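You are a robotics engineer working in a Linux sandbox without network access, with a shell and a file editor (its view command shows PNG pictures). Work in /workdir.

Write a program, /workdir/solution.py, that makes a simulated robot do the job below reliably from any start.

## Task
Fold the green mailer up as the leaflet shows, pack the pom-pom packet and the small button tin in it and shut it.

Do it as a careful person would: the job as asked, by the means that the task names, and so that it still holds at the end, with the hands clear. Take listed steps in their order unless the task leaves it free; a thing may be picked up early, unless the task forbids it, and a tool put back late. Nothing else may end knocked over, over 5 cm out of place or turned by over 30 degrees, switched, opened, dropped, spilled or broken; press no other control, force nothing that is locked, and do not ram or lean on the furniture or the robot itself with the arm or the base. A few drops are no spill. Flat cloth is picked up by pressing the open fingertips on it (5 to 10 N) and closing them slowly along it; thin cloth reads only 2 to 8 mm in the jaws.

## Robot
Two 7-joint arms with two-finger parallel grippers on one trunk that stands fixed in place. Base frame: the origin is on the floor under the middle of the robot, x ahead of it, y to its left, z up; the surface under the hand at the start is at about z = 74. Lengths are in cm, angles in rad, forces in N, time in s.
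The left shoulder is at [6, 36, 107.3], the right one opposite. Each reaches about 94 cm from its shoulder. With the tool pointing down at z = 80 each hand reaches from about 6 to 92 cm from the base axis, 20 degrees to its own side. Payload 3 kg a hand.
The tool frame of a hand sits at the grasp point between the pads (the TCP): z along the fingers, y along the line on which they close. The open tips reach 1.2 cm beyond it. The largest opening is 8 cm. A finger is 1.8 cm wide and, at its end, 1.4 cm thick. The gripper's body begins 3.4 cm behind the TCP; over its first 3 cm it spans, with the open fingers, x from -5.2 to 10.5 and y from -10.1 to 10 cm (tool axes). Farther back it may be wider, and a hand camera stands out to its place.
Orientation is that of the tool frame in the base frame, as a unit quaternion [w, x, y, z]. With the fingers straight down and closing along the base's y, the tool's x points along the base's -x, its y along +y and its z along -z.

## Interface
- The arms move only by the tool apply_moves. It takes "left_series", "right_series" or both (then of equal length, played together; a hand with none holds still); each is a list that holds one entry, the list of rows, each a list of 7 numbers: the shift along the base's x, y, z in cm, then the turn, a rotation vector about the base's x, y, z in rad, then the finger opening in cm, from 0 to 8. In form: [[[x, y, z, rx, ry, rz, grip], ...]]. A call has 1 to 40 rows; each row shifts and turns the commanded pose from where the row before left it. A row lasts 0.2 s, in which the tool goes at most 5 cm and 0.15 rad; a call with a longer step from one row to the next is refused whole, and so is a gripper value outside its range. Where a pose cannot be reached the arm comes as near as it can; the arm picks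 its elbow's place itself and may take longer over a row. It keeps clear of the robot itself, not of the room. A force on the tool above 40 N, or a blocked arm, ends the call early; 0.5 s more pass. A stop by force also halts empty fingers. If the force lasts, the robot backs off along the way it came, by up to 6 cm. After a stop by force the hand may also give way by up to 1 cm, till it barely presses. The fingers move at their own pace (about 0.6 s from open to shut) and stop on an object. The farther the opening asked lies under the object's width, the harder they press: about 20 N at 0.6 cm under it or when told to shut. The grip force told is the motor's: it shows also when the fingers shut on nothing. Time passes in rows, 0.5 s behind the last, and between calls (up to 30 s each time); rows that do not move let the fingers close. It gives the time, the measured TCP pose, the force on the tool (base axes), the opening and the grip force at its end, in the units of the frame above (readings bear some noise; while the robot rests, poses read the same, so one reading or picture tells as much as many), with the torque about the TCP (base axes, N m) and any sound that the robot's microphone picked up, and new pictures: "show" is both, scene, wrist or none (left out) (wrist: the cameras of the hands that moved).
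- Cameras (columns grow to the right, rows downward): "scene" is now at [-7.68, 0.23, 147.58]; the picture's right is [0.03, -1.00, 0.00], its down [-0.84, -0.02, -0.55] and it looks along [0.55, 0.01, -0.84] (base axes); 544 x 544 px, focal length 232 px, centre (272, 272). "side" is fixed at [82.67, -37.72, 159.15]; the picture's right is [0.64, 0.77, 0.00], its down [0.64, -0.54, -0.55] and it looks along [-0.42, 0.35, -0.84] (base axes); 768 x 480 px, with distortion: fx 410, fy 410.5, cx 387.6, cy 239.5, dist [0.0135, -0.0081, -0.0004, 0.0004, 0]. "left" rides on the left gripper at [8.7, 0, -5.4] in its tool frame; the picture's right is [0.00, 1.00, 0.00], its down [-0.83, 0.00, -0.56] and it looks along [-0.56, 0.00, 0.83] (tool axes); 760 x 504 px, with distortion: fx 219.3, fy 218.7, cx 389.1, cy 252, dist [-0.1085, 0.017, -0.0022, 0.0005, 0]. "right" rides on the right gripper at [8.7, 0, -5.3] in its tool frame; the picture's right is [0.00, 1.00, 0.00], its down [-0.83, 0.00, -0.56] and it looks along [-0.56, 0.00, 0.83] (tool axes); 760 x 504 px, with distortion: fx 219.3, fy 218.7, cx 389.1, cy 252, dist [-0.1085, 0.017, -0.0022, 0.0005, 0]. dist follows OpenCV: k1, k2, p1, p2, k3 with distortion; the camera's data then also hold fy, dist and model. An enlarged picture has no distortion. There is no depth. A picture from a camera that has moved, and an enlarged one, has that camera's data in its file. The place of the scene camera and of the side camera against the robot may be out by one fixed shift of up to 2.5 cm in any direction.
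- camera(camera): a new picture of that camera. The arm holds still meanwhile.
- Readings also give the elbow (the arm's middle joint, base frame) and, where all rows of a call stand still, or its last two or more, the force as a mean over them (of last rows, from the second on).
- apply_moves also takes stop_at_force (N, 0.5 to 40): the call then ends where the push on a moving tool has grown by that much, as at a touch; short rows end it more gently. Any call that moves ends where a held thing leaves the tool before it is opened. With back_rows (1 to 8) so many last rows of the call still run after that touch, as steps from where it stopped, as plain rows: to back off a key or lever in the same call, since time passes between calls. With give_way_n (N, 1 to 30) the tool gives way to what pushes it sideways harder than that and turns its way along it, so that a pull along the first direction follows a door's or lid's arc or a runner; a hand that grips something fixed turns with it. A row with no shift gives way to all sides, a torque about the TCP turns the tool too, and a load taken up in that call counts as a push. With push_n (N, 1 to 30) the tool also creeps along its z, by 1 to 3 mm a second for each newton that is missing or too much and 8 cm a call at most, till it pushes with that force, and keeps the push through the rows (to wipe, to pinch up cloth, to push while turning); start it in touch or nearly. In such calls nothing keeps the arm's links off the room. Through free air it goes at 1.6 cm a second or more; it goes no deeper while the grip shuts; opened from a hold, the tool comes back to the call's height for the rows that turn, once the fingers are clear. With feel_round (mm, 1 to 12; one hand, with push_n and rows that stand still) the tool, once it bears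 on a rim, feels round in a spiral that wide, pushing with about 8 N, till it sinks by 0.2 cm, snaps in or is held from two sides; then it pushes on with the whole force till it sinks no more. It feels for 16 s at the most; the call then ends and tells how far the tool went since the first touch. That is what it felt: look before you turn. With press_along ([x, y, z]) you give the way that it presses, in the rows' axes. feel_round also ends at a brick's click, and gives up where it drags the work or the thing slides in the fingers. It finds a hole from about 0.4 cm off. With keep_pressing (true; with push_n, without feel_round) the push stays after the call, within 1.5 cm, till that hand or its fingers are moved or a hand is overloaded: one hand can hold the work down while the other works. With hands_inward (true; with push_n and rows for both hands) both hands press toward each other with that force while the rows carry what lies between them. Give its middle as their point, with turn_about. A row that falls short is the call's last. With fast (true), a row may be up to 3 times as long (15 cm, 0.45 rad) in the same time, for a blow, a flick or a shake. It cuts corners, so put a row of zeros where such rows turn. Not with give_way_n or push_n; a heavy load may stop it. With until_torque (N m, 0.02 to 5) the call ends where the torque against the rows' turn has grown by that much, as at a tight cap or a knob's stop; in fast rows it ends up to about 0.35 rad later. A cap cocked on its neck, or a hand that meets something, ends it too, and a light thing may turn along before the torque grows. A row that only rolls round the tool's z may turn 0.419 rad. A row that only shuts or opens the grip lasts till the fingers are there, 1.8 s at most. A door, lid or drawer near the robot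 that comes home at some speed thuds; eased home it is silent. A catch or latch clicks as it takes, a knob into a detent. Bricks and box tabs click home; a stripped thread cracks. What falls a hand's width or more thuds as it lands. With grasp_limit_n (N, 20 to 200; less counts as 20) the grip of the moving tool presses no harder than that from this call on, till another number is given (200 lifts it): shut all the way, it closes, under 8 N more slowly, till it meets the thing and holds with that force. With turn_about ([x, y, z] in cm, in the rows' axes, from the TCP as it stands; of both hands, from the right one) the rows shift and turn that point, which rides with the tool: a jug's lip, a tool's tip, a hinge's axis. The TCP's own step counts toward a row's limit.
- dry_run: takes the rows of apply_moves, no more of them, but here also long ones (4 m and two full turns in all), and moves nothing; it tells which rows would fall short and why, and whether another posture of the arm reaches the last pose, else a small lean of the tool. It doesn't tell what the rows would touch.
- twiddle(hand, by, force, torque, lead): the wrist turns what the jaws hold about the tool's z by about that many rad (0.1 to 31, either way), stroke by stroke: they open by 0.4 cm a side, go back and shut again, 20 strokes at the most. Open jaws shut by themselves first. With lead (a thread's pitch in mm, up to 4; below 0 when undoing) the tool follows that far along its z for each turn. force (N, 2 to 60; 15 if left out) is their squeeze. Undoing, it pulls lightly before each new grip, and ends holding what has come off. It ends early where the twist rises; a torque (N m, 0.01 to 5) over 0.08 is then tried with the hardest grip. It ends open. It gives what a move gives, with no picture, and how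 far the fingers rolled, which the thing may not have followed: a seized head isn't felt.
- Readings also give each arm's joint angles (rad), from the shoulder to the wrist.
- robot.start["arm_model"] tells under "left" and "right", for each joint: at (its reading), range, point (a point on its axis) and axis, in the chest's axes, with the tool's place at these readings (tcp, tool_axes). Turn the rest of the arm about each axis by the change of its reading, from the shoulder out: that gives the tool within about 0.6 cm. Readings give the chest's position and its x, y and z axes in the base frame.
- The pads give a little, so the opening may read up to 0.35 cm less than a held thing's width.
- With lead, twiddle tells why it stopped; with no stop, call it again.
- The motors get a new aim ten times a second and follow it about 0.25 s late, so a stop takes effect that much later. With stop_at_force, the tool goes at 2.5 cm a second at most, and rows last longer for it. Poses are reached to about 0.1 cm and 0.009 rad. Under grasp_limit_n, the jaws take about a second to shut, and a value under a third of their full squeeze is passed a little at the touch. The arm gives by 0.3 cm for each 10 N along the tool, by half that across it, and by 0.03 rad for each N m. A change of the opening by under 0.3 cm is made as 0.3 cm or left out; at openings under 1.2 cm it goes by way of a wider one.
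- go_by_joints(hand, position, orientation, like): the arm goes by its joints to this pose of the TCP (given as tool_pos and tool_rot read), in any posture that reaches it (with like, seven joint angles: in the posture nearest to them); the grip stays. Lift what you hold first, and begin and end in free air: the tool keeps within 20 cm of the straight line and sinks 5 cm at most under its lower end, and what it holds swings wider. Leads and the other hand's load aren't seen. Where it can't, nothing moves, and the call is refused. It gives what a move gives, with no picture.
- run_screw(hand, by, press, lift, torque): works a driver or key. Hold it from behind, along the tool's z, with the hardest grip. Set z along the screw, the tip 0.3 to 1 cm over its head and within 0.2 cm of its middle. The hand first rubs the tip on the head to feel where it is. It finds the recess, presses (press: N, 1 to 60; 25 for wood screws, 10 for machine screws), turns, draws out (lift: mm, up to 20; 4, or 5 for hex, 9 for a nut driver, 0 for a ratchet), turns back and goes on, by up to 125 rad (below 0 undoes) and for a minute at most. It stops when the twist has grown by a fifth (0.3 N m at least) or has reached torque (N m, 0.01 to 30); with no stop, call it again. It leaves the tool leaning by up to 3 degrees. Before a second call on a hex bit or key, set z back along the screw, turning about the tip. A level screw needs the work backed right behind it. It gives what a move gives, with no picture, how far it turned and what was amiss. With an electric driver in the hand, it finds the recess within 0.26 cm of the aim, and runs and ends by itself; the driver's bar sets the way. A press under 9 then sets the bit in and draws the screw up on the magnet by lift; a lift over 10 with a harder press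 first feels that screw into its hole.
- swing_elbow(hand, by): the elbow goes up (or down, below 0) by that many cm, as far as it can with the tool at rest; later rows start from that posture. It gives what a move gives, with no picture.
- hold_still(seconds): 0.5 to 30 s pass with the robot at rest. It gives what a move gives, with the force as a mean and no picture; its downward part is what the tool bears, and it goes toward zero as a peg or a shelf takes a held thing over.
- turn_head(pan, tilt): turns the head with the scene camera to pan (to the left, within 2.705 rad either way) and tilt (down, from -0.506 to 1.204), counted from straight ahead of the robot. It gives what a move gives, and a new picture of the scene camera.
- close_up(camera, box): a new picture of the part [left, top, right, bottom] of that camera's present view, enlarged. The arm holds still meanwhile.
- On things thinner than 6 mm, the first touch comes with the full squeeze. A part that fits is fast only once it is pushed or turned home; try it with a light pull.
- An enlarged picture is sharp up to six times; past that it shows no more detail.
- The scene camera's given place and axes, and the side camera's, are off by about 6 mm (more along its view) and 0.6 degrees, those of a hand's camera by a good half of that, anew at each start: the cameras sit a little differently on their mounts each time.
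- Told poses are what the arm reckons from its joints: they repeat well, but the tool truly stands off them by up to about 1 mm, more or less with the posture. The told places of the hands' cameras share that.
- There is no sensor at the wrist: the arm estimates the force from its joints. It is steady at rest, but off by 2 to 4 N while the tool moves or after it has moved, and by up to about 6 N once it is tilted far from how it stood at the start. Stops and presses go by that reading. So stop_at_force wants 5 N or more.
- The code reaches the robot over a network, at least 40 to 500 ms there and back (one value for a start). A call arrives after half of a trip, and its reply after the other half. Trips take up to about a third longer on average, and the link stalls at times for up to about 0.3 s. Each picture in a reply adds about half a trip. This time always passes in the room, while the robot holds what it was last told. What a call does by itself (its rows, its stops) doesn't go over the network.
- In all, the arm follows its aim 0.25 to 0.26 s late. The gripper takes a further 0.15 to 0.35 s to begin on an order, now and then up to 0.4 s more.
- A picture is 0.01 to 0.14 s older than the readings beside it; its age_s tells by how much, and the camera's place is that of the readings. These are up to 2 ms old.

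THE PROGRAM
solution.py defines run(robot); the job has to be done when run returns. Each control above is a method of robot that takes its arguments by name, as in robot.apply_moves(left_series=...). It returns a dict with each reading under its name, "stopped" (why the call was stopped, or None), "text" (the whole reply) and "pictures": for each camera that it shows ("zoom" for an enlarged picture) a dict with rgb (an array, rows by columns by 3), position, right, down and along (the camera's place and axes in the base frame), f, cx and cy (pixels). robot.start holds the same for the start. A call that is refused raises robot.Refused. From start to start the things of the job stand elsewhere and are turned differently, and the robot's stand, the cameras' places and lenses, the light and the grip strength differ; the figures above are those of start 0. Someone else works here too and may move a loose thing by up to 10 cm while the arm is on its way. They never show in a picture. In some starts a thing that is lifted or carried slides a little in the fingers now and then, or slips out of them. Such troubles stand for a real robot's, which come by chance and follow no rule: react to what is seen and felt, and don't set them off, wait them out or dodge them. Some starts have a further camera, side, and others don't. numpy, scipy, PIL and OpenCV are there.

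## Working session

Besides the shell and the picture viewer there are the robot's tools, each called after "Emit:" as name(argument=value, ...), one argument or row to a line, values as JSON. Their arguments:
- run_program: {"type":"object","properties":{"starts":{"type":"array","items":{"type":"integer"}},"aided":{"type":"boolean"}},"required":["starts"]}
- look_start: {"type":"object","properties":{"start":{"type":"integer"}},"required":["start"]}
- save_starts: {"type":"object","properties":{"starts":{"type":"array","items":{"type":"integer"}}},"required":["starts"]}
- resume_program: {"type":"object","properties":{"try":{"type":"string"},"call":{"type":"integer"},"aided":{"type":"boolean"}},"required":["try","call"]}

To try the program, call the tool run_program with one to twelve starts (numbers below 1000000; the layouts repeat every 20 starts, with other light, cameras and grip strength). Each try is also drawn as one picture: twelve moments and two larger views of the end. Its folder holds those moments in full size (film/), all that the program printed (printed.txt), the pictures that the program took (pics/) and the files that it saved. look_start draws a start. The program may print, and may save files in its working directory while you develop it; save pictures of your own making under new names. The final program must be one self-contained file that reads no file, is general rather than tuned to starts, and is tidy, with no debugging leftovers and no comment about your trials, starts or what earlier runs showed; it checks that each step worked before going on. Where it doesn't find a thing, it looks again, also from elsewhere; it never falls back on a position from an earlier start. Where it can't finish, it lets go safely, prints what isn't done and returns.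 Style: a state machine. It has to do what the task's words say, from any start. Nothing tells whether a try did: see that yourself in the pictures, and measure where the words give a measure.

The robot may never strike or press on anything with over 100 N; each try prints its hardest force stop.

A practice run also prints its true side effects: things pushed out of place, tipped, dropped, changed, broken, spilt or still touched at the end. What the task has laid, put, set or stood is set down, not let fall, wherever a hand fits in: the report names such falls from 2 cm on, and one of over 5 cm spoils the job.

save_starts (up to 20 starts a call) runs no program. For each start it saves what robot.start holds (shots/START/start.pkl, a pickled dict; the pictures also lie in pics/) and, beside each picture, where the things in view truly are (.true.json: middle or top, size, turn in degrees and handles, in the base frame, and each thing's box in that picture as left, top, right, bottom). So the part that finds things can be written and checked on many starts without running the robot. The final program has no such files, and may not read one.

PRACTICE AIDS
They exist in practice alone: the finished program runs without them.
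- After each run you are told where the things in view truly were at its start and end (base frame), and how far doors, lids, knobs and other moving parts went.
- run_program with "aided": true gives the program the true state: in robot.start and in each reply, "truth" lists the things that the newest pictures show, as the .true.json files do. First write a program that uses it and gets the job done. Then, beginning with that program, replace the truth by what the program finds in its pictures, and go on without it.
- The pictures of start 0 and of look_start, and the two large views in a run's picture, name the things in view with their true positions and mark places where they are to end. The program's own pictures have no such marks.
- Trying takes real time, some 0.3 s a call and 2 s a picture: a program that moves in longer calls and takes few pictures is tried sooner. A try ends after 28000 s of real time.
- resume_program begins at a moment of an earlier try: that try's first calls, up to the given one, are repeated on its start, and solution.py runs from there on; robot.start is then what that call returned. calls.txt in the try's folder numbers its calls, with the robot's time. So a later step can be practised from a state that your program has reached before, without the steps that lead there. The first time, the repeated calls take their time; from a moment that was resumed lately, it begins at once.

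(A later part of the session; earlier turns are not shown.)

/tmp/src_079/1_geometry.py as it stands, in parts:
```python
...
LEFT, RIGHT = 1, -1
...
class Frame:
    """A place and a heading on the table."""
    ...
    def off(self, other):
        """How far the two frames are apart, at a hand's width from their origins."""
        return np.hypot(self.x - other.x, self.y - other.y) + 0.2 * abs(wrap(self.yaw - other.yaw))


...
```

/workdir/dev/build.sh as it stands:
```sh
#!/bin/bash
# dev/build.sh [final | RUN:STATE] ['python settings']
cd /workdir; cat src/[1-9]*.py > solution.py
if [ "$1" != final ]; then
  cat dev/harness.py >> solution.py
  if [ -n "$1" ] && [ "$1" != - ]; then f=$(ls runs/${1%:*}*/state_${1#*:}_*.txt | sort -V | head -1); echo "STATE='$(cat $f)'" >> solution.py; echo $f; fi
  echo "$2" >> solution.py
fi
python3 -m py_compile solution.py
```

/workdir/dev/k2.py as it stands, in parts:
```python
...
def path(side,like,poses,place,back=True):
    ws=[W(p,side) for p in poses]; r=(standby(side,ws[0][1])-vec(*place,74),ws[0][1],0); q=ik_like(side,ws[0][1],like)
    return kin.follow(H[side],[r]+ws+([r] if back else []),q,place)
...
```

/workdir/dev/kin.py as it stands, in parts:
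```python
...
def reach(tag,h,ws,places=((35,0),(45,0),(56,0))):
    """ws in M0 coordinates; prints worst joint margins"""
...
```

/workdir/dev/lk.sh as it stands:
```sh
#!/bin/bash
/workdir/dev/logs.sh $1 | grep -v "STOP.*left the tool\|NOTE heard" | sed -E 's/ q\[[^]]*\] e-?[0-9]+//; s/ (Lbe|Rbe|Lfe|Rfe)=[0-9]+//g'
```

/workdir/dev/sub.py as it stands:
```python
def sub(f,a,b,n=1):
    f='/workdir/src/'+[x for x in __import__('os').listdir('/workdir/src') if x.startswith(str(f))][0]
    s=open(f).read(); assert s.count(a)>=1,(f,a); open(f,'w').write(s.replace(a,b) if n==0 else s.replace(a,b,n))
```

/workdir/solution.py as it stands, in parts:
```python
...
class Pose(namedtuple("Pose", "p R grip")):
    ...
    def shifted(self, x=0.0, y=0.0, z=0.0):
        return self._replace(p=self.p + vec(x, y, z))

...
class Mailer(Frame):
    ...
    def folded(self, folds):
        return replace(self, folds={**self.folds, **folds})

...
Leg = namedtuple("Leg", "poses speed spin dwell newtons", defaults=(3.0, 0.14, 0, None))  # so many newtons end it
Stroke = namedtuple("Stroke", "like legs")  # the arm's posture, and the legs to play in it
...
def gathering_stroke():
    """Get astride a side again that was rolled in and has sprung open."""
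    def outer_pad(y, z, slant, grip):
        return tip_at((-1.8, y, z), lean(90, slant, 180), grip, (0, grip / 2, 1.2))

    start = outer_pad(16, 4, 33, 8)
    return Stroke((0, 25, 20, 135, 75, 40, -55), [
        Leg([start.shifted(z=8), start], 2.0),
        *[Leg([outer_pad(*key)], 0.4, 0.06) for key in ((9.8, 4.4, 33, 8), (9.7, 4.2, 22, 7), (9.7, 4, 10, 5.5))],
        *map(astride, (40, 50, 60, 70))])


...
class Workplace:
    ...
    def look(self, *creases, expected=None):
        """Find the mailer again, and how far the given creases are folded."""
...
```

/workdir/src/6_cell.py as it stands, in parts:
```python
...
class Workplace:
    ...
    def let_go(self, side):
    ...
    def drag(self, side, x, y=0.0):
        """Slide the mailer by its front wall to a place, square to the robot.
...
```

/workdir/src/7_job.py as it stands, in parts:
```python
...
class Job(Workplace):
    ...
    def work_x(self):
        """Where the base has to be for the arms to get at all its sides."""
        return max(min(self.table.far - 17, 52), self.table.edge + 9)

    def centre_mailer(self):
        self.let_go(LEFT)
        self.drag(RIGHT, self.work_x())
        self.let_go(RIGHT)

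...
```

Emit:
resume_program(
  try="079_start41",
  call=345,
  aided=true,
)

```text
start 41: the program ran to its end; ended at 859 s after 31 calls; force stops 1, the hardest at 40 N; side effects: none; picture: runs/080_start41/film.png
truly, at the start (base frame, cm): green mailer middle [39.3, 3.2, 74.1], turned -61.0 degrees; pom-pom packet middle [45.2, 46.1, 74.9], turned -170.0 degrees; green mailer inside top [39.7, 3.4, 74.3], turned -61.0 degrees; small button tin middle [37.2, -24.9, 74.9], turned 80.0 degrees; green mailer left lid wing middle [49.5, 21.0, 74.1], turned to 0.0 degrees (shut 90.0, open 0.0); green mailer right inner wall middle [48.8, -13.7, 74.1], turned to 0.0 degrees (shut 90.0, open 0.0); green mailer right wall top middle [47.2, -10.7, 74.1], turned to 0.0 degrees (shut 90.0, open 0.0); green mailer right back ear middle [52.5, -2.6, 74.1], turned to 0.0 degrees (shut 90.0, open 0.0); green mailer tuck flap middle [61.8, 15.8, 74.1], turned to -0.0 degrees (shut 90.0, open 0.0); green mailer right outer wall middle [45.5, -7.7, 74.1], turned to -0.0 degrees (shut 90.0, open 0.0); green mailer right lid wing middle [59.7, 2.6, 74.1], turned to 0.0 degrees (shut 90.0, open 0.0); green mailer left back ear middle [41.3, 17.5, 74.1], turned to 0.0 degrees (shut 90.0, open 0.0); green mailer lid middle [54.6, 11.8, 74.1], turned to -0.0 degrees (shut 90.0, open 0.0); end board middle [45.5, 60.3, 79.1], turned -90.0 degrees; mailer leaflet middle [80.6, 6.8, 87.3], turned -91.0 degrees; green mailer right front ear middle [37.4, -11.0, 74.1], turned to -0.0 degrees (shut 90.0, open 0.0)
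truly, at the end (base frame, cm): green mailer middle [52.6, 0.6, 74.1], turned -87.0 degrees; pom-pom packet middle [56.9, 33.6, 74.9], turned -125.0 degrees; green mailer inside top [53.0, 0.6, 74.3], turned -87.0 degrees; small button tin middle [56.9, -33.5, 74.9], turned 80.0 degrees; green mailer left lid wing middle [58.0, 11.4, 86.0], turned to -1.2 degrees (shut 90.0, open 0.0); green mailer right lid wing middle [58.8, -9.6, 86.0], turned to 0.0 degrees (shut 90.0, open 0.0); green mailer left wall top middle [52.2, 9.6, 80.5], turned to 81.1 degrees (shut 90.0, open 0.0); green mailer right wall top middle [53.0, -8.4, 80.5], turned to 83.1 degrees (shut 90.0, open 0.0); green mailer left outer wall middle [52.2, 10.0, 77.3], turned to 89.6 degrees (shut 90.0, open 0.0); green mailer left front ear middle [49.1, 9.5, 77.2], turned to 89.5 degrees (shut 90.0, open 0.0); green mailer left inner wall middle [52.2, 9.2, 77.5], turned to 98.2 degrees (shut 90.0, open 0.0); green mailer right front ear middle [49.9, -8.5, 77.2], turned to 89.5 degrees (shut 90.0, open 0.0); green mailer right outer wall middle [53.0, -8.7, 77.3], turned to 89.6 degrees (shut 90.0, open 0.0); green mailer left back ear middle [55.4, 9.8, 77.2], turned to 89.5 degrees (shut 90.0, open 0.0); green mailer tuck flap middle [58.4, 0.9, 94.2], turned to 1.2 degrees (shut 90.0, open 0.0); green mailer right inner wall middle [53.0, -8.0, 77.4], turned to 96.2 degrees (shut 90.0, open 0.0)
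truly, parts that move: green mailer left lid wing turns from 90 (shut) to 0 (open) degrees: 0 at the start, -2.8 to 0.9 on the way, -1.2 at the end; green mailer right inner wall turns from 90 (shut) to 0 (open) degrees: 0 at the start, 0 to 113.2 on the way, 96.2 at the end; green mailer right wall top turns from 90 (shut) to 0 (open) degrees: 0 at the start, -0.2 to 99 on the way, 83.1 at the end; green mailer right back ear turns from 90 (shut) to 0 (open) degrees: 0 at the start, -42.6 to 155.8 on the way, 89.5 at the end; green mailer tuck flap turns from 90 (shut) to 0 (open) degrees: -0 at the start, -0 to 4.4 on the way, 1.2 at the end; green mailer right outer wall turns from 90 (shut) to 0 (open) degrees: -0 at the start, -0.2 to 90.4 on the way, 89.6 at the end; green mailer right lid wing turns from 90 (shut) to 0 (open) degrees: 0 at the start, 0 to 0 on the way, 0 at the end; green mailer left back ear turns from 90 (shut) to 0 (open) degrees: 0 at the start, -42.6 to 152.5 on the way, 89.5 at the end
```

```bash
cd /workdir; cut -c1-150 runs/080_start41/log.txt | sed -E 's/ e-?[0-9]+ *//' | tail -42
```

```text
    #346 look (52.5,0.5,2.4) err(0.2,0.0,0.4) q1.00 n258 left outer~89
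   #347 go_by r [ 47.64 -18.79 100.63] F[-2  0  0] g2.96 q[-12,-13,24,145,53,54,-116]
   #348 apply r [ 47.63 -18.78 100.64] F[-3 -1  1] g3.97 q[-12,-13,24,145,53,54,-116]
   #349 apply r [ 46.78 -11.27  92.21] F[-1 -1  0] g3.97 q[-5,1,30,144,63,36,-120]
    #350 in_place True q1.00 n253 (52.5,0.5,2.4) err(0.2,0.0,0.4)
   #351 apply r [46.7  -6.25 80.26] F[-2 -1  0] g3.97 q[0,26,33,135,75,18,-136]
   #352 apply r [46.99 -6.28 80.22] F[-1  0  0] g1.16 q[0,26,33,135,75,18,-136]
   #353 apply r [47.12 -6.26 80.23] F[-2  0  0] g0.26 q[0,26,32,135,74,18,-136]
   #354 go_by l [ 48.29  19.35 100.32] F[-3  1 -1] g3.39 q[3,-12,9,146,48,47,-18]
   #355 apply l [ 48.32  19.36 100.27] F[-2  0 -2] g7.97 q[3,-12,9,146,48,47,-18]
   #356 apply l [50.22 13.85 81.2 ] F[-1  1  0] g7.97 q[5,21,18,137,72,24,-43]
   #357 apply l [50.52  7.57 81.58] F[-5  1  1] g8.0 q[10,24,20,132,71,21,-37]
   #358 apply l [50.57  7.35 80.66] F[-1  2  0] g6.99 q[21,24,11,133,52,16,-15]
   #359 apply l [50.51  7.7  79.67] F[-2  1  0] g5.51 q[37,25,-3,132,30,18,7]
   #360 apply l [50.53  8.   79.34] F[-1  3  1] g4.23 q[55,27,-19,134,15,13,25]
   #361 apply l [50.51  8.13 78.83] F[-1  2  2] g3.6 q[52,27,-17,132,17,17,23]
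   #362 apply l [50.48  8.43 78.46] F[0 0 3] g3.02 q[51,27,-16,133,17,17,22]
   #363 apply l [50.49  8.75 78.11] F[-2  0  1] g2.41 q[50,28,-15,133,18,16,22]
   #364 apply r [47.14 -6.27 80.22] F[-2  2  0] g1.28 q[0,26,33,135,75,18,-136]
   #365 apply l [50.51  8.66 77.83] F[-1  0  0] g2.93 q[56,29,-21,131,13,19,27]
   #366 apply l [50.48  9.38 77.88] F[ 0 -2 -1] g0.9 q[44,27,-10,134,22,13,16]
   #367 apply l [50.49  9.41 77.83] F[1 2 0] g0.93 q[50,28,-15,133,17,16,21]
  #368 NOTE heard: click, click
   #368 apply l [50.49  9.35 77.36] F[-4  3 11] g0.96 q[49,29,-15,133,18,15,21]CLICK
   #369 apply l [50.48  9.38 77.78] F[-2  1  1] g0.96 q[49,28,-15,133,17,16,21]
   #370 apply l [50.49  9.61 78.  ] F[-2  0  0] g3.04 q[49,28,-15,134,17,16,21]
   #371 apply l [49.45  9.62 86.96] F[-1  0  0] g3.04 q[57,13,-24,138,6,26,29]
   #372 go_by l [48.04 27.03 98.04] F[ 0 -1 -1] g3.04 q[0,-13,12,147,3,44,8]
   #373 apply r [47.16 -6.28 80.21] F[-2  1  2] g2.96 q[0,26,33,135,75,18,-136]
   #374 apply r [ 46.89 -11.26  89.24] F[-1  4  1] g2.96 q[-5,6,30,144,66,33,-125]
   #375 go_by r [ 48.01 -27.07  97.98] F[-1  2  0] g2.96 q[0,-12,12,147,4,45,8]
    #376 look (52.7,0.6,3.0) err(0.1,0.0,-0.0) q0.96 n219 left outer~89
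15 [346] lock the left inner wall t=858 F12m26l4 (52.7,0.6,3.0) err(0.1,0.0,-0.0) back=89 front=90 Lbe=90 Lfe=90 Rfe=90 Lo=90 Ro=90 Lt=81 Rt=83 L
```

```bash
cd /workdir; grep "apply l" runs/080_start41/log.txt | awk '{printf "%s ", $NF=="CLICK"?$(NF-1):$NF}'; python3 - <<'E'
import sys; sys.path.insert(0,'/workdir/dev')
from sub import sub
sub(4,'''    return Stroke((0, 25, 20, 135, 75, 40, -55), [
        Leg([start.shifted(z=8), start], 2.0),''','''    return Stroke((-25, 25, 45, 135, 75, 40, -55), [
        Leg([start.shifted(z=8), start], 2.0),''')
E
cat src/[1-9]*.py dev/harness.py > solution.py; echo "STATE='$(cat runs/079_start41/state_15_371.txt)'" >> solution.py; cat >> solution.py <<'E'
UNTIL=15; VERBOSE=True; LOOKS=True
def AFTER(job):
    job.mailer=job.mailer.folded({'left top':55,'left inner':62,'left outer':44}); job.look('left outer')
E
python3 -m py_compile solution.py
```

```text
e35 e32 e30 e27 e24 e20 e20 e20 e20 e19 e22 e21 e20 e21 e21 e26 
```

Emit:
resume_program(
  try="079_start41",
  call=371,
  aided=true,
)

```text
start 41: the program ran to its end; ended at 916 s after 30 calls; force stops 0; side effects: none; picture: runs/081_start41/film.png
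truly, at the start (base frame, cm): green mailer middle [39.3, 3.2, 74.1], turned -61.0 degrees; pom-pom packet middle [45.2, 46.1, 74.9], turned -170.0 degrees; green mailer inside top [39.7, 3.4, 74.3], turned -61.0 degrees; small button tin middle [37.2, -24.9, 74.9], turned 80.0 degrees; green mailer left lid wing middle [49.5, 21.0, 74.1], turned to 0.0 degrees (shut 90.0, open 0.0); green mailer right inner wall middle [48.8, -13.7, 74.1], turned to 0.0 degrees (shut 90.0, open 0.0); green mailer right wall top middle [47.2, -10.7, 74.1], turned to 0.0 degrees (shut 90.0, open 0.0); green mailer right back ear middle [52.5, -2.6, 74.1], turned to 0.0 degrees (shut 90.0, open 0.0); green mailer tuck flap middle [61.8, 15.8, 74.1], turned to -0.0 degrees (shut 90.0, open 0.0); green mailer right outer wall middle [45.5, -7.7, 74.1], turned to -0.0 degrees (shut 90.0, open 0.0); green mailer right lid wing middle [59.7, 2.6, 74.1], turned to 0.0 degrees (shut 90.0, open 0.0); green mailer left back ear middle [41.3, 17.5, 74.1], turned to 0.0 degrees (shut 90.0, open 0.0); green mailer lid middle [54.6, 11.8, 74.1], turned to -0.0 degrees (shut 90.0, open 0.0); end board middle [45.5, 60.3, 79.1], turned -90.0 degrees; mailer leaflet middle [80.6, 6.8, 87.3], turned -91.0 degrees; green mailer right front ear middle [37.4, -11.0, 74.1], turned to -0.0 degrees (shut 90.0, open 0.0)
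truly, at the end (base frame, cm): green mailer middle [52.6, 0.8, 74.1], turned -87.0 degrees; pom-pom packet middle [56.9, 33.6, 74.9], turned -125.0 degrees; green mailer inside top [53.0, 0.8, 74.3], turned -87.0 degrees; small button tin middle [56.9, -33.5, 74.9], turned 80.0 degrees; green mailer left lid wing middle [58.0, 11.6, 86.0], turned to -1.1 degrees (shut 90.0, open 0.0); green mailer right lid wing middle [58.9, -9.4, 86.0], turned to 0.0 degrees (shut 90.0, open 0.0); green mailer left wall top middle [52.2, 9.8, 80.5], turned to 80.5 degrees (shut 90.0, open 0.0); green mailer right wall top middle [53.1, -8.2, 80.5], turned to 83.1 degrees (shut 90.0, open 0.0); green mailer left outer wall middle [52.2, 10.2, 77.3], turned to 89.6 degrees (shut 90.0, open 0.0); green mailer left inner wall middle [52.2, 9.4, 77.5], turned to 98.7 degrees (shut 90.0, open 0.0); green mailer right outer wall middle [53.1, -8.5, 77.3], turned to 89.6 degrees (shut 90.0, open 0.0); green mailer tuck flap middle [58.4, 1.1, 94.2], turned to 1.2 degrees (shut 90.0, open 0.0); green mailer right inner wall middle [53.1, -7.8, 77.4], turned to 96.2 degrees (shut 90.0, open 0.0); green mailer right back ear middle [56.3, -8.0, 77.2], turned to 89.5 degrees (shut 90.0, open 0.0); green mailer lid middle [58.4, 1.1, 85.9], turned to 0.3 degrees (shut 90.0, open 0.0); green mailer front wall middle [47.0, 0.5, 77.3], turned to 90.2 degrees (shut 90.0, open 0.0)
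truly, parts that move: green mailer left lid wing turns from 90 (shut) to 0 (open) degrees: 0 at the start, -1.2 to 0 on the way, -1.1 at the end; green mailer right inner wall turns from 90 (shut) to 0 (open) degrees: 0 at the start, 0 to 96.2 on the way, 96.2 at the end; green mailer right wall top turns from 90 (shut) to 0 (open) degrees: 0 at the start, 0 to 83.1 on the way, 83.1 at the end; green mailer right back ear turns from 90 (shut) to 0 (open) degrees: 0 at the start, 0 to 89.5 on the way, 89.5 at the end; green mailer tuck flap turns from 90 (shut) to 0 (open) degrees: -0 at the start, -0 to 1.2 on the way, 1.2 at the end; green mailer right outer wall turns from 90 (shut) to 0 (open) degrees: -0 at the start, -0 to 89.6 on the way, 89.6 at the end; green mailer right lid wing turns from 90 (shut) to 0 (open) degrees: 0 at the start, 0 to 0 on the way, 0 at the end; green mailer left back ear turns from 90 (shut) to 0 (open) degrees: 0 at the start, 0 to 0 on the way, 0 at the end
```

```bash
cd /workdir; grep -v "apply r\|go_by r" runs/081_start41/log.txt | cut -c1-150 | tail -32
```

```text
    #372 look (52.7,0.6,3.1) err(0.1,0.0,1.1) q1.00 n258 left outer~51
    #376 in_place True q1.00 n259 (52.7,0.6,3.1) err(0.1,0.0,1.1)
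   #380 go_by l [ 48.44  19.36 100.23] F[-4  0 -2] g7.97 q[-22,-14,35,145,55,52,-22] e31  
   #381 apply l [50.19 13.82 81.23] F[-2 -1  0] g7.97 q[-15,25,39,138,61,16,-37] e36  
   #382 apply l [50.45  7.68 81.7 ] F[-2  3  0] g8.0 q[-8,28,39,134,59,12,-29] e34  
   #383 apply l [50.5   7.4  80.74] F[-1  0 -1] g7.02 q[10,25,22,134,41,12,-7] e29  
   #384 apply l [50.49  7.72 79.76] F[-2  1  0] g5.51 q[29,24,3,133,22,16,14] e25  
   #385 apply l [50.44  8.11 79.46] F[0 1 0] g4.23 q[49,25,-14,135,6,13,33] e22  
   #386 apply l [50.46  8.21 78.93] F[-2  3  4] g3.6 q[46,26,-11,133,8,17,30] e22  
   #387 apply l [50.42  8.49 78.47] F[-1  4  2] g3.02 q[45,27,-11,133,8,17,30] e22  
   #388 apply l [50.38  8.83 78.13] F[-1  3  2] g2.41 q[45,27,-11,133,8,16,30] e22  
   #390 apply l [50.41  8.76 77.83] F[-2  3  1] g2.9 q[49,28,-15,131,4,19,34] e21  
   #391 apply l [50.43  9.39 77.94] F[-2 -3 -1] g0.93 q[38,26,-5,135,12,12,23] e23  
   #392 apply l [50.39  9.48 77.93] F[0 0 0] g0.93 q[44,27,-11,134,8,15,28] e22  
  #393 NOTE heard: click, click
   #393 apply l [50.46  9.34 77.36] F[-1  0  8] g0.96 q[43,28,-10,133,8,15,28] e22  CLICK
   #394 apply l [50.38  9.51 77.83] F[ 0  1 -2] g0.96 q[44,27,-11,134,8,15,29] e22  
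   #395 apply l [50.37  9.67 78.1 ] F[ 0  1 -1] g3.04 q[43,26,-10,134,8,15,28] e22  
   #396 apply l [49.4   9.69 87.08] F[ 0  2 -1] g3.04 q[47,12,-15,138,2,26,33] e27  
   #397 go_by l [47.95 27.03 98.03] F[-2  0  1] g3.04 q[0,-13,11,147,4,45,8] e34  
    #401 look (52.8,0.8,3.2) err(0.2,0.0,0.2) q0.94 n206 left outer~89
15 [372] lock the left inner wall t=915 F8 e34 m26l4 (52.8,0.8,3.2) err(0.2,0.0,0.2) back=89 front=90 Rbe=90 Lo=90 Ro=90 Lt=80 Rt=83 Li=99 Ri=96 ~89 
```

```bash
cd /workdir; cat src/[1-9]*.py dev/harness.py > solution.py; echo "STATE='$(cat runs/079_start42/state_18_375.txt)'" >> solution.py; cat >> solution.py <<'E'
SHIFT=-2; LOOKS=True
E
python3 -m py_compile solution.py
```

```text
(no output)
```

Emit:
resume_program(
  try="079_start42",
  call=375,
  aided=true,
)

```text
start 42: the program ran to its end; ended at 1088 s after 198 calls; force stops 0; side effects: none; picture: runs/082_start42/film.png
truly, at the start (base frame, cm): green mailer middle [49.3, 6.8, 74.1], turned -38.0 degrees; pom-pom packet middle [41.4, 33.7, 74.9], turned 85.0 degrees; green mailer inside top [49.5, 7.1, 74.3], turned -38.0 degrees; small button tin middle [42.7, -17.1, 74.9], turned -135.0 degrees; green mailer right front ear middle [53.0, -7.1, 74.1], turned to -0.0 degrees (shut 90.0, open 0.0); green mailer right outer wall middle [59.1, -0.9, 74.1], turned to -0.0 degrees (shut 90.0, open 0.0); green mailer front wall middle [43.9, -0.1, 74.1], turned to 0.0 degrees (shut 90.0, open 0.0); green mailer right wall top middle [61.9, -3.1, 74.1], turned to 0.0 degrees (shut 90.0, open 0.0); green mailer right inner wall middle [64.6, -5.2, 74.1], turned to 0.0 degrees (shut 90.0, open 0.0); green mailer left lid wing middle [51.8, 27.1, 74.1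], turned to 0.0 degrees (shut 90.0, open 0.0); green mailer left back ear middle [45.6, 20.7, 74.1], turned to 0.0 degrees (shut 90.0, open 0.0); green mailer right back ear middle [63.7, 6.5, 74.1], turned to 0.0 degrees (shut 90.0, open 0.0); green mailer left inner wall middle [34.0, 18.8, 74.1], turned to 0.0 degrees (shut 90.0, open 0.0); green mailer back wall middle [54.7, 13.8, 74.1], turned to -0.0 degrees (shut 90.0, open 0.0); green mailer left wall top middle [36.7, 16.7, 74.1], turned to 0.0 degrees (shut 90.0, open 0.0); green mailer left front ear middle [34.9, 7.1, 74.1], turned to -0.0 degrees (shut 90.0, open 0.0)
truly, at the end (base frame, cm): green mailer middle [51.7, 0.3, 74.1], turned -89.0 degrees; pom-pom packet middle [51.8, 3.2, 75.2], turned 1.0 degrees; green mailer inside top [52.1, 0.3, 74.3], turned -89.0 degrees; small button tin middle [51.9, -2.7, 75.2], turned -134.0 degrees; green mailer left wall top middle [51.4, 9.3, 80.5], turned to 85.1 degrees (shut 90.0, open 0.0); green mailer right wall top middle [51.9, -8.7, 80.5], turned to 88.8 degrees (shut 90.0, open 0.0); green mailer left outer wall middle [51.4, 9.7, 77.3], turned to 89.6 degrees (shut 90.0, open 0.0); green mailer left front ear middle [48.3, 9.2, 77.2], turned to 89.5 degrees (shut 90.0, open 0.0); green mailer left inner wall middle [51.5, 8.9, 77.4], turned to 94.2 degrees (shut 90.0, open 0.0); green mailer left lid wing middle [51.6, 8.4, 77.9], turned to 92.6 degrees (shut 90.0, open 0.0); green mailer right outer wall middle [51.9, -9.0, 77.3], turned to 89.6 degrees (shut 90.0, open 0.0); green mailer left back ear middle [54.5, 9.4, 77.1], turned to 89.5 degrees (shut 90.0, open 0.0); green mailer right inner wall middle [51.9, -8.3, 77.4], turned to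 90.6 degrees (shut 90.0, open 0.0); green mailer right lid wing middle [52.0, -7.8, 77.9], turned to 92.9 degrees (shut 90.0, open 0.0); green mailer right back ear middle [55.0, -8.6, 77.1], turned to 89.5 degrees (shut 90.0, open 0.0); green mailer lid middle [51.7, 0.3, 80.2], turned to 91.2 degrees (shut 90.0, open 0.0)
truly, parts that move: green mailer right front ear turns from 90 (shut) to 0 (open) degrees: -0 at the start, -38.8 to 138.9 on the way, 89.5 at the end; green mailer right outer wall turns from 90 (shut) to 0 (open) degrees: -0 at the start, -0.3 to 90.4 on the way, 89.6 at the end; green mailer front wall turns from 90 (shut) to 0 (open) degrees: 0 at the start, 0 to 149.6 on the way, 89.2 at the end; green mailer right wall top turns from 90 (shut) to 0 (open) degrees: 0 at the start, -0.2 to 99.2 on the way, 88.8 at the end; green mailer right inner wall turns from 90 (shut) to 0 (open) degrees: 0 at the start, 0 to 105.3 on the way, 90.6 at the end; green mailer left lid wing turns from 90 (shut) to 0 (open) degrees: 0 at the start, -2.3 to 158.8 on the way, 92.6 at the end; green mailer left back ear turns from 90 (shut) to 0 (open) degrees: 0 at the start, -41 to 155 on the way, 89.5 at the end; green mailer right back ear turns from 90 (shut) to 0 (open) degrees: 0 at the start, -41 to 156.9 on the way, 89.5 at the end
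```

```bash
cd /workdir; cut -c1-130 runs/082_start42/log.txt | tail -40
```

```text
    #376 look (52.8,0.1,1.3) err(0.1,-0.1,0.3) q0.92 n213
   held: in box None None [-3.85 13.62  0.9 ]
    #386 in_place True q0.96 n212 (52.8,0.1,1.3) err(0.1,-0.1,0.3)
    #391 look (52.2,-9.2,-0.5) err(0.1,-0.3,-0.5) q0.74 n112 back~14 front~89
    #417 in_place True q0.74 n169 (52.1,-9.2,0.0) err(0.0,-0.3,0.0)
    #422 look (51.9,0.3,0.3) err(-0.0,-0.1,0.3) q0.96 n138 back~90 front~88
   held: in box [-0.01  2.87] 0 [0.   2.94 1.2 ]
16 [375] pack the pom-pom packet t=851 F5 e34 m21l7 (52.1,0.3,0.0) err(0.2,-0.1,0.0) back=89 front=90 Lbe=90 Lfe=90 Rfe=90 Lo=90 R
    #451 look (52.1,0.3,0.3) err(0.2,-0.1,0.3) q0.97 n249
   held: in box [-0.09 -3.14] 83 [ 0.01 -3.21  1.2 ]
17 [450] pack the button tin t=885 F3 e36 m26l4 (52.1,0.3,0.3) err(0.2,0.2,-0.7) back=89 front=90 Lbe=90 Rbe=90 Lfe=90 Rfe=90 Lo=9
    #481 in_place True q0.97 n177 (52.1,0.3,0.3) err(0.2,0.2,-0.7)
    #494 look (52.0,0.3,0.6) err(0.1,-0.0,0.6) q0.97 n166 lid~-2 right wing~93
18 [477] fold the right wing t=927 F3 e34 m23l4 (52.0,0.3,0.6) err(0.1,-0.0,0.6) back=89 front=90 Lbe=90 Lfe=90 Rfe=90 Lo=90 Lt=85
    #501 in_place True q0.97 n199 (52.0,0.3,0.6) err(0.1,-0.0,0.6)
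    #514 look (52.0,0.1,1.2) err(0.2,-0.1,1.2) q0.96 n173 lid~-1 left wing~93
19 [494] fold the left wing t=977 F4 e35 m23l4 (52.0,0.1,1.2) err(0.2,-0.1,1.2) Rw=93 back=89 front=90 Rbe=90 Lfe=90 Rfe=90 Ro=90 
    #526 look (52.0,0.1,1.4) err(0.2,-0.1,0.4) q0.97 n182 lid~-21
20 [514] fold the tuck flap t=1006 F4 e27 m26l4 (52.0,0.1,1.4) err(0.2,-0.1,0.4) Rw=93 lid=-20 back=89 front=90 Rbe=90 Lfe=90 Rfe=
    #533 in_place True q0.98 n243 (52.0,0.1,1.4) err(0.2,-0.1,0.4)
    side view q1.00 (51.5,0.5,1.7) lid~102 back 90
    side view q0.98 (51.8,0.2,1.8) lid~96 flap~84 back 90
    #573 look (51.8,0.2,1.8) err(0.1,-0.1,0.8) q0.98 n209 lid~96 flap~84
21 [526] shut the lid t=1087 F14 e36 m24r4 (51.8,0.2,1.8) err(0.1,-0.1,0.8) Lw=93 Rw=93 back=91 front=89 Lbe=90 Rbe=90 Lfe=90 Rfe=
The mailer is folded, packed and shut.
```

```bash
cd /workdir; cat > /tmp/e.py <<'E'
import sys; sys.path.insert(0,'/workdir/dev')
from sub import sub
sub(6,'''    def drag(self, side, x, y=0.0):''','''    def drag(self, side, x, y):''')
sub(6,'''        view = self.look("back", "front", expected=way[-1])
''','''        loose = () if "right top" in start.folds else ("back", "front")
        view = self.look(*loose, expected=way[-1])
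''')
sub(7,'self.table.edge + 6.5))','self.table.edge + 6.5), 0)')
sub(7,'''    def centre_mailer(self):
        self.let_go(LEFT)
        self.drag(RIGHT, self.work_x())
        self.let_go(RIGHT)
''','''    def centre_mailer(self):
        self.let_go(LEFT)
        self.drag(RIGHT, self.work_x(), 0)
        self.let_go(RIGHT)
        self.centred = True
''')
sub(7,'''        if abs(y) < 21 or abs(self.mailer.y) > 4:
''','''        if abs(y) < 21:
''')
sub(7,'''            self.drag(-side, self.work_x())
            self.let_go(-side)
''','''            self.centre_mailer()
''')
sub(7,'''        self.troubles = Counter()
''','''        self.centred = False
        self.troubles = Counter()
''')
sub(7,'''    # ---- finding things
''','''    def recover(self, creases):
        """Find the mailer as a trouble has left it, and bring it back if it is out of easy reach."""
        self.look(*creases)
        astray = self.mailer.off(Frame(self.work_x(), 0, self.table.z, 0)) > 5
        if self.centred and astray and self.mailer.folds.get("lid", 0) < 10:
            self.centre_mailer()

    # ---- finding things
''')
sub(7,'job.look(*unsure)','job.recover(unsure)')
E
python3 /tmp/e.py; dev/build.sh - ''
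```

```text
(no output)
```

Emit:
run_program(
  starts=[61,62,63,64,67,68,72,74,76,79],
  aided=true,
)

```text
start 61: the program ran to its end; ended at 1069 s after 530 calls; force stops 0; side effects: none; picture: runs/083_start61/film.png
truly, at the start (base frame, cm): green mailer middle [39.3, 3.2, 74.1], turned -61.0 degrees; pom-pom packet middle [45.2, 46.1, 74.9], turned -170.0 degrees; green mailer inside top [39.7, 3.4, 74.3], turned -61.0 degrees; small button tin middle [37.2, -24.9, 74.9], turned 80.0 degrees; green mailer left lid wing middle [49.5, 20.9, 74.1], turned to 0.0 degrees (shut 90.0, open 0.0); green mailer right inner wall middle [48.8, -13.7, 74.1], turned to 0.0 degrees (shut 90.0, open 0.0); green mailer right wall top middle [47.2, -10.7, 74.1], turned to 0.0 degrees (shut 90.0, open 0.0); green mailer right outer wall middle [45.5, -7.7, 74.1], turned to -0.0 degrees (shut 90.0, open 0.0); green mailer tuck flap middle [61.8, 15.8, 74.1], turned to -0.0 degrees (shut 90.0, open 0.0); green mailer right front ear middle [37.4, -11.0, 74.1], turned to -0.0 degrees (shut 90.0, open 0.0); green mailer right back ear middle [52.5, -2.6, 74.1], turned to 0.0 degrees (shut 90.0, open 0.0); green mailer lid middle [54.6, 11.7, 74.1], turned to -0.0 degrees (shut 90.0, open 0.0); green mailer left back ear middle [41.3, 17.5, 74.1], turned to 0.0 degrees (shut 90.0, open 0.0); green mailer back wall middle [47.0, 7.5, 74.1], turned to -0.0 degrees (shut 90.0, open 0.0); green mailer right lid wing middle [59.7, 2.6, 74.1], turned to 0.0 degrees (shut 90.0, open 0.0); green mailer front wall middle [31.7, -1.1, 74.1], turned to 0.0 degrees (shut 90.0, open 0.0)
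truly, at the end (base frame, cm): green mailer middle [52.5, 0.1, 74.1], turned -87.0 degrees; pom-pom packet middle [52.3, 3.0, 75.2], turned -177.0 degrees; green mailer inside top [52.9, 0.1, 74.3], turned -87.0 degrees; small button tin middle [52.3, -2.8, 75.2], turned 69.0 degrees; green mailer left wall top middle [52.0, 9.1, 80.5], turned to 80.1 degrees (shut 90.0, open 0.0); green mailer right wall top middle [52.9, -8.9, 80.5], turned to 82.0 degrees (shut 90.0, open 0.0); green mailer left outer wall middle [52.0, 9.4, 77.3], turned to 89.6 degrees (shut 90.0, open 0.0); green mailer left front ear middle [48.9, 8.9, 77.2], turned to 89.5 degrees (shut 90.0, open 0.0); green mailer right front ear middle [49.8, -9.1, 77.2], turned to 89.5 degrees (shut 90.0, open 0.0); green mailer right outer wall middle [53.0, -9.2, 77.3], turned to 89.6 degrees (shut 90.0, open 0.0); green mailer left inner wall middle [52.1, 8.7, 77.5], turned to 99.1 degrees (shut 90.0, open 0.0); green mailer left lid wing middle [52.2, 8.2, 77.9], turned to 91.9 degrees (shut 90.0, open 0.0); green mailer right inner wall middle [52.9, -8.5, 77.4], turned to 97.3 degrees (shut 90.0, open 0.0); green mailer right lid wing middle [53.0, -8.0, 77.9], turned to 92.0 degrees (shut 90.0, open 0.0); green mailer left back ear middle [55.1, 9.3, 77.1], turned to 89.5 degrees (shut 90.0, open 0.0); green mailer right back ear middle [56.0, -8.7, 77.1], turned to 89.6 degrees (shut 90.0, open 0.0)
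truly, parts that move: green mailer left lid wing turns from 90 (shut) to 0 (open) degrees: 0 at the start, -2.2 to 157.2 on the way, 91.9 at the end; green mailer right inner wall turns from 90 (shut) to 0 (open) degrees: 0 at the start, 0 to 107.4 on the way, 97.3 at the end; green mailer right wall top turns from 90 (shut) to 0 (open) degrees: 0 at the start, -0.2 to 99.3 on the way, 82 at the end; green mailer right outer wall turns from 90 (shut) to 0 (open) degrees: -0 at the start, -0 to 90.4 on the way, 89.6 at the end; green mailer tuck flap turns from 90 (shut) to 0 (open) degrees: -0 at the start, -0 to 116.3 on the way, 88.4 at the end; green mailer right front ear turns from 90 (shut) to 0 (open) degrees: -0 at the start, -40.5 to 139.4 on the way, 89.5 at the end; green mailer right back ear turns from 90 (shut) to 0 (open) degrees: 0 at the start, -43.9 to 159.7 on the way, 89.6 at the end; green mailer lid turns from 90 (shut) to 0 (open) degrees: -0 at the start, -39.8 to 91.2 on the way, 91.2 at the end

start 62: the program ran to its end; ended at 1008 s after 544 calls; force stops 0; side effects: none; picture: runs/083_start62/film.png
truly, at the start (base frame, cm): green mailer middle [49.3, 6.8, 74.1], turned -38.0 degrees; pom-pom packet middle [41.4, 33.7, 74.9], turned 85.0 degrees; green mailer inside top [49.5, 7.1, 74.3], turned -38.0 degrees; small button tin middle [42.7, -17.1, 74.9], turned -135.0 degrees; green mailer left lid wing middle [51.8, 27.1, 74.1], turned to 0.0 degrees (shut 90.0, open 0.0); green mailer left back ear middle [45.6, 20.7, 74.1], turned to 0.0 degrees (shut 90.0, open 0.0); green mailer lid middle [60.1, 20.5, 74.1], turned to -0.0 degrees (shut 90.0, open 0.0); green mailer left outer wall middle [39.4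, 14.5, 74.1], turned to -0.0 degrees (shut 90.0, open 0.0); green mailer back wall middle [54.7, 13.8, 74.1], turned to -0.0 degrees (shut 90.0, open 0.0); green mailer left wall top middle [36.7, 16.7, 74.1], turned to 0.0 degrees (shut 90.0, open 0.0); green mailer left inner wall middle [34.0, 18.8, 74.1], turned to 0.0 degrees (shut 90.0, open 0.0); green mailer tuck flap middle [65.2, 27.0, 74.1], turned to -0.0 degrees (shut 90.0, open 0.0); green mailer right inner wall middle [64.6, -5.2, 74.1], turned to 0.0 degrees (shut 90.0, open 0.0); green mailer right front ear middle [53.0, -7.1, 74.1], turned to -0.0 degrees (shut 90.0, open 0.0); green mailer right wall top middle [61.9, -3.1, 74.1], turned to 0.0 degrees (shut 90.0, open 0.0); green mailer right outer wall middle [59.1, -0.9, 74.1], turned to -0.0 degrees (shut 90.0, open 0.0)
truly, at the end (base frame, cm): green mailer middle [52.2, 0.3, 74.1], turned -87.0 degrees; pom-pom packet middle [52.3, 3.1, 75.2], turned -176.0 degrees; green mailer inside top [52.6, 0.3, 74.3], turned -87.0 degrees; small button tin middle [52.8, -2.8, 75.2], turned -132.0 degrees; green mailer left wall top middle [51.7, 9.3, 80.5], turned to 82.9 degrees (shut 90.0, open 0.0); green mailer right wall top middle [52.7, -8.8, 80.5], turned to 80.6 degrees (shut 90.0, open 0.0); green mailer left outer wall middle [51.7, 9.6, 77.3], turned to 89.6 degrees (shut 90.0, open 0.0); green mailer left front ear middle [48.5, 9.1, 77.2], turned to 89.5 degrees (shut 90.0, open 0.0); green mailer right front ear middle [49.5, -8.9, 77.2], turned to 89.5 degrees (shut 90.0, open 0.0); green mailer left inner wall middle [51.7, 8.9, 77.4], turned to 96.4 degrees (shut 90.0, open 0.0); green mailer left lid wing middle [51.9, 8.4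, 77.9], turned to 91.4 degrees (shut 90.0, open 0.0); green mailer right outer wall middle [52.7, -9.1, 77.3], turned to 89.6 degrees (shut 90.0, open 0.0); green mailer right inner wall middle [52.6, -8.4, 77.5], turned to 98.7 degrees (shut 90.0, open 0.0); green mailer right lid wing middle [52.7, -7.9, 77.9], turned to 90.6 degrees (shut 90.0, open 0.0); green mailer left back ear middle [54.8, 9.4, 77.1], turned to 89.5 degrees (shut 90.0, open 0.0); green mailer right back ear middle [55.7, -8.6, 77.1], turned to 89.5 degrees (shut 90.0, open 0.0)
truly, parts that move: green mailer left lid wing turns from 90 (shut) to 0 (open) degrees: 0 at the start, -2.9 to 156.9 on the way, 91.4 at the end; green mailer left back ear turns from 90 (shut) to 0 (open) degrees: 0 at the start, -43.5 to 156.2 on the way, 89.5 at the end; green mailer lid turns from 90 (shut) to 0 (open) degrees: -0 at the start, -39.4 to 91.2 on the way, 91.2 at the end; green mailer left outer wall turns from 90 (shut) to 0 (open) degrees: -0 at the start, -0.8 to 90.4 on the way, 89.6 at the end; green mailer back wall turns from 90 (shut) to 0 (open) degrees: -0 at the start, -0 to 152.3 on the way, 91.2 at the end; green mailer left wall top turns from 90 (shut) to 0 (open) degrees: 0 at the start, -0.1 to 99.5 on the way, 82.9 at the end; green mailer left inner wall turns from 90 (shut) to 0 (open) degrees: 0 at the start, 0 to 108.2 on the way, 96.4 at the end; green mailer tuck flap turns from 90 (shut) to 0 (open) degrees: -0 at the start, -0 to 117.3 on the way, 88.4 at the end

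start 63: the program ran to its end; ended at 123 s after 75 calls; force stops 0; side effects: none; picture: runs/083_start63/film.png
truly, at the start (base frame, cm): green mailer middle [49.6, 15.6, 74.1], turned -44.0 degrees; pom-pom packet middle [50.7, 44.8, 74.9], turned 9.0 degrees; green mailer inside top [49.8, 15.9, 74.3], turned -44.0 degrees; small button tin middle [55.6, -27.8, 74.9], turned 137.0 degrees; green mailer right front ear middle [51.8, 1.4, 74.1], turned to -0.0 degrees (shut 90.0, open 0.0); green mailer left back ear middle [47.3, 29.8, 74.1], turned to 0.0 degrees (shut 90.0, open 0.0); green mailer right wall top middle [61.1, 4.5, 74.1], turned to 0.0 degrees (shut 90.0, open 0.0); green mailer right inner wall middle [63.5, 2.1, 74.1], turned to 0.0 degrees (shut 90.0, open 0.0); green mailer right outer wall middle [58.6, 6.9, 74.1], turned to -0.0 degrees (shut 90.0, open 0.0); green mailer left outer wall middle [40.6, 24.3, 74.1], turned to -0.0 degrees (shut 90.0, open 0.0); green mailer left wall top middle [38.0, 26.7, 74.1], turned to 0.0 degrees (shut 90.0, open 0.0); green mailer left inner wall middle [35.6, 29.1, 74.1], turned to 0.0 degrees (shut 90.0, open 0.0); green mailer left lid wing middle [54.1, 35.5, 74.1], turned to 0.0 degrees (shut 90.0, open 0.0); green mailer back wall middle [55.7, 22.0, 74.1], turned to -0.0 degrees (shut 90.0, open 0.0); green mailer front wall middle [43.5, 9.3, 74.1], turned to 0.0 degrees (shut 90.0, open 0.0); green mailer left front ear middle [35.3, 17.4, 74.1], turned to -0.0 degrees (shut 90.0, open 0.0)
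truly, at the end (base frame, cm): green mailer middle [49.6, 15.6, 74.1], turned -44.0 degrees; pom-pom packet middle [50.7, 44.8, 74.9], turned 9.0 degrees; green mailer inside top [49.8, 15.9, 74.3], turned -44.0 degrees; small button tin middle [57.0, -33.5, 74.9], turned 137.0 degrees; green mailer left back ear middle [47.3, 29.8, 74.1], turned to 0.0 degrees (shut 90.0, open 0.0); green mailer left outer wall middle [40.6, 24.3, 74.1], turned to -0.0 degrees (shut 90.0, open 0.0); green mailer back wall middle [55.7, 22.0, 74.1], turned to -0.0 degrees (shut 90.0, open 0.0); green mailer left wall top middle [38.0, 26.7, 74.1], turned to 0.0 degrees (shut 90.0, open 0.0); green mailer left lid wing middle [54.1, 35.5, 74.1], turned to 0.0 degrees (shut 90.0, open 0.0); green mailer left inner wall middle [35.6, 29.1, 74.1], turned to 0.0 degrees (shut 90.0, open 0.0); green mailer lid middle [61.7, 28.2, 74.1], turned to -0.0 degrees (shut 90.0, open 0.0); green mailer left front ear middle [35.3, 17.4, 74.1], turned to -0.0 degrees (shut 90.0, open 0.0); green mailer front wall middle [43.5, 9.3, 74.1], turned to 0.0 degrees (shut 90.0, open 0.0); green mailer right back ear middle [63.8, 13.9, 74.1], turned to 0.0 degrees (shut 90.0, open 0.0); green mailer tuck flap middle [67.4, 34.1, 74.1], turned to -0.0 degrees (shut 90.0, open 0.0); green mailer right lid wing middle [69.3, 20.9, 74.1], turned to 0.0 degrees (shut 90.0, open 0.0)
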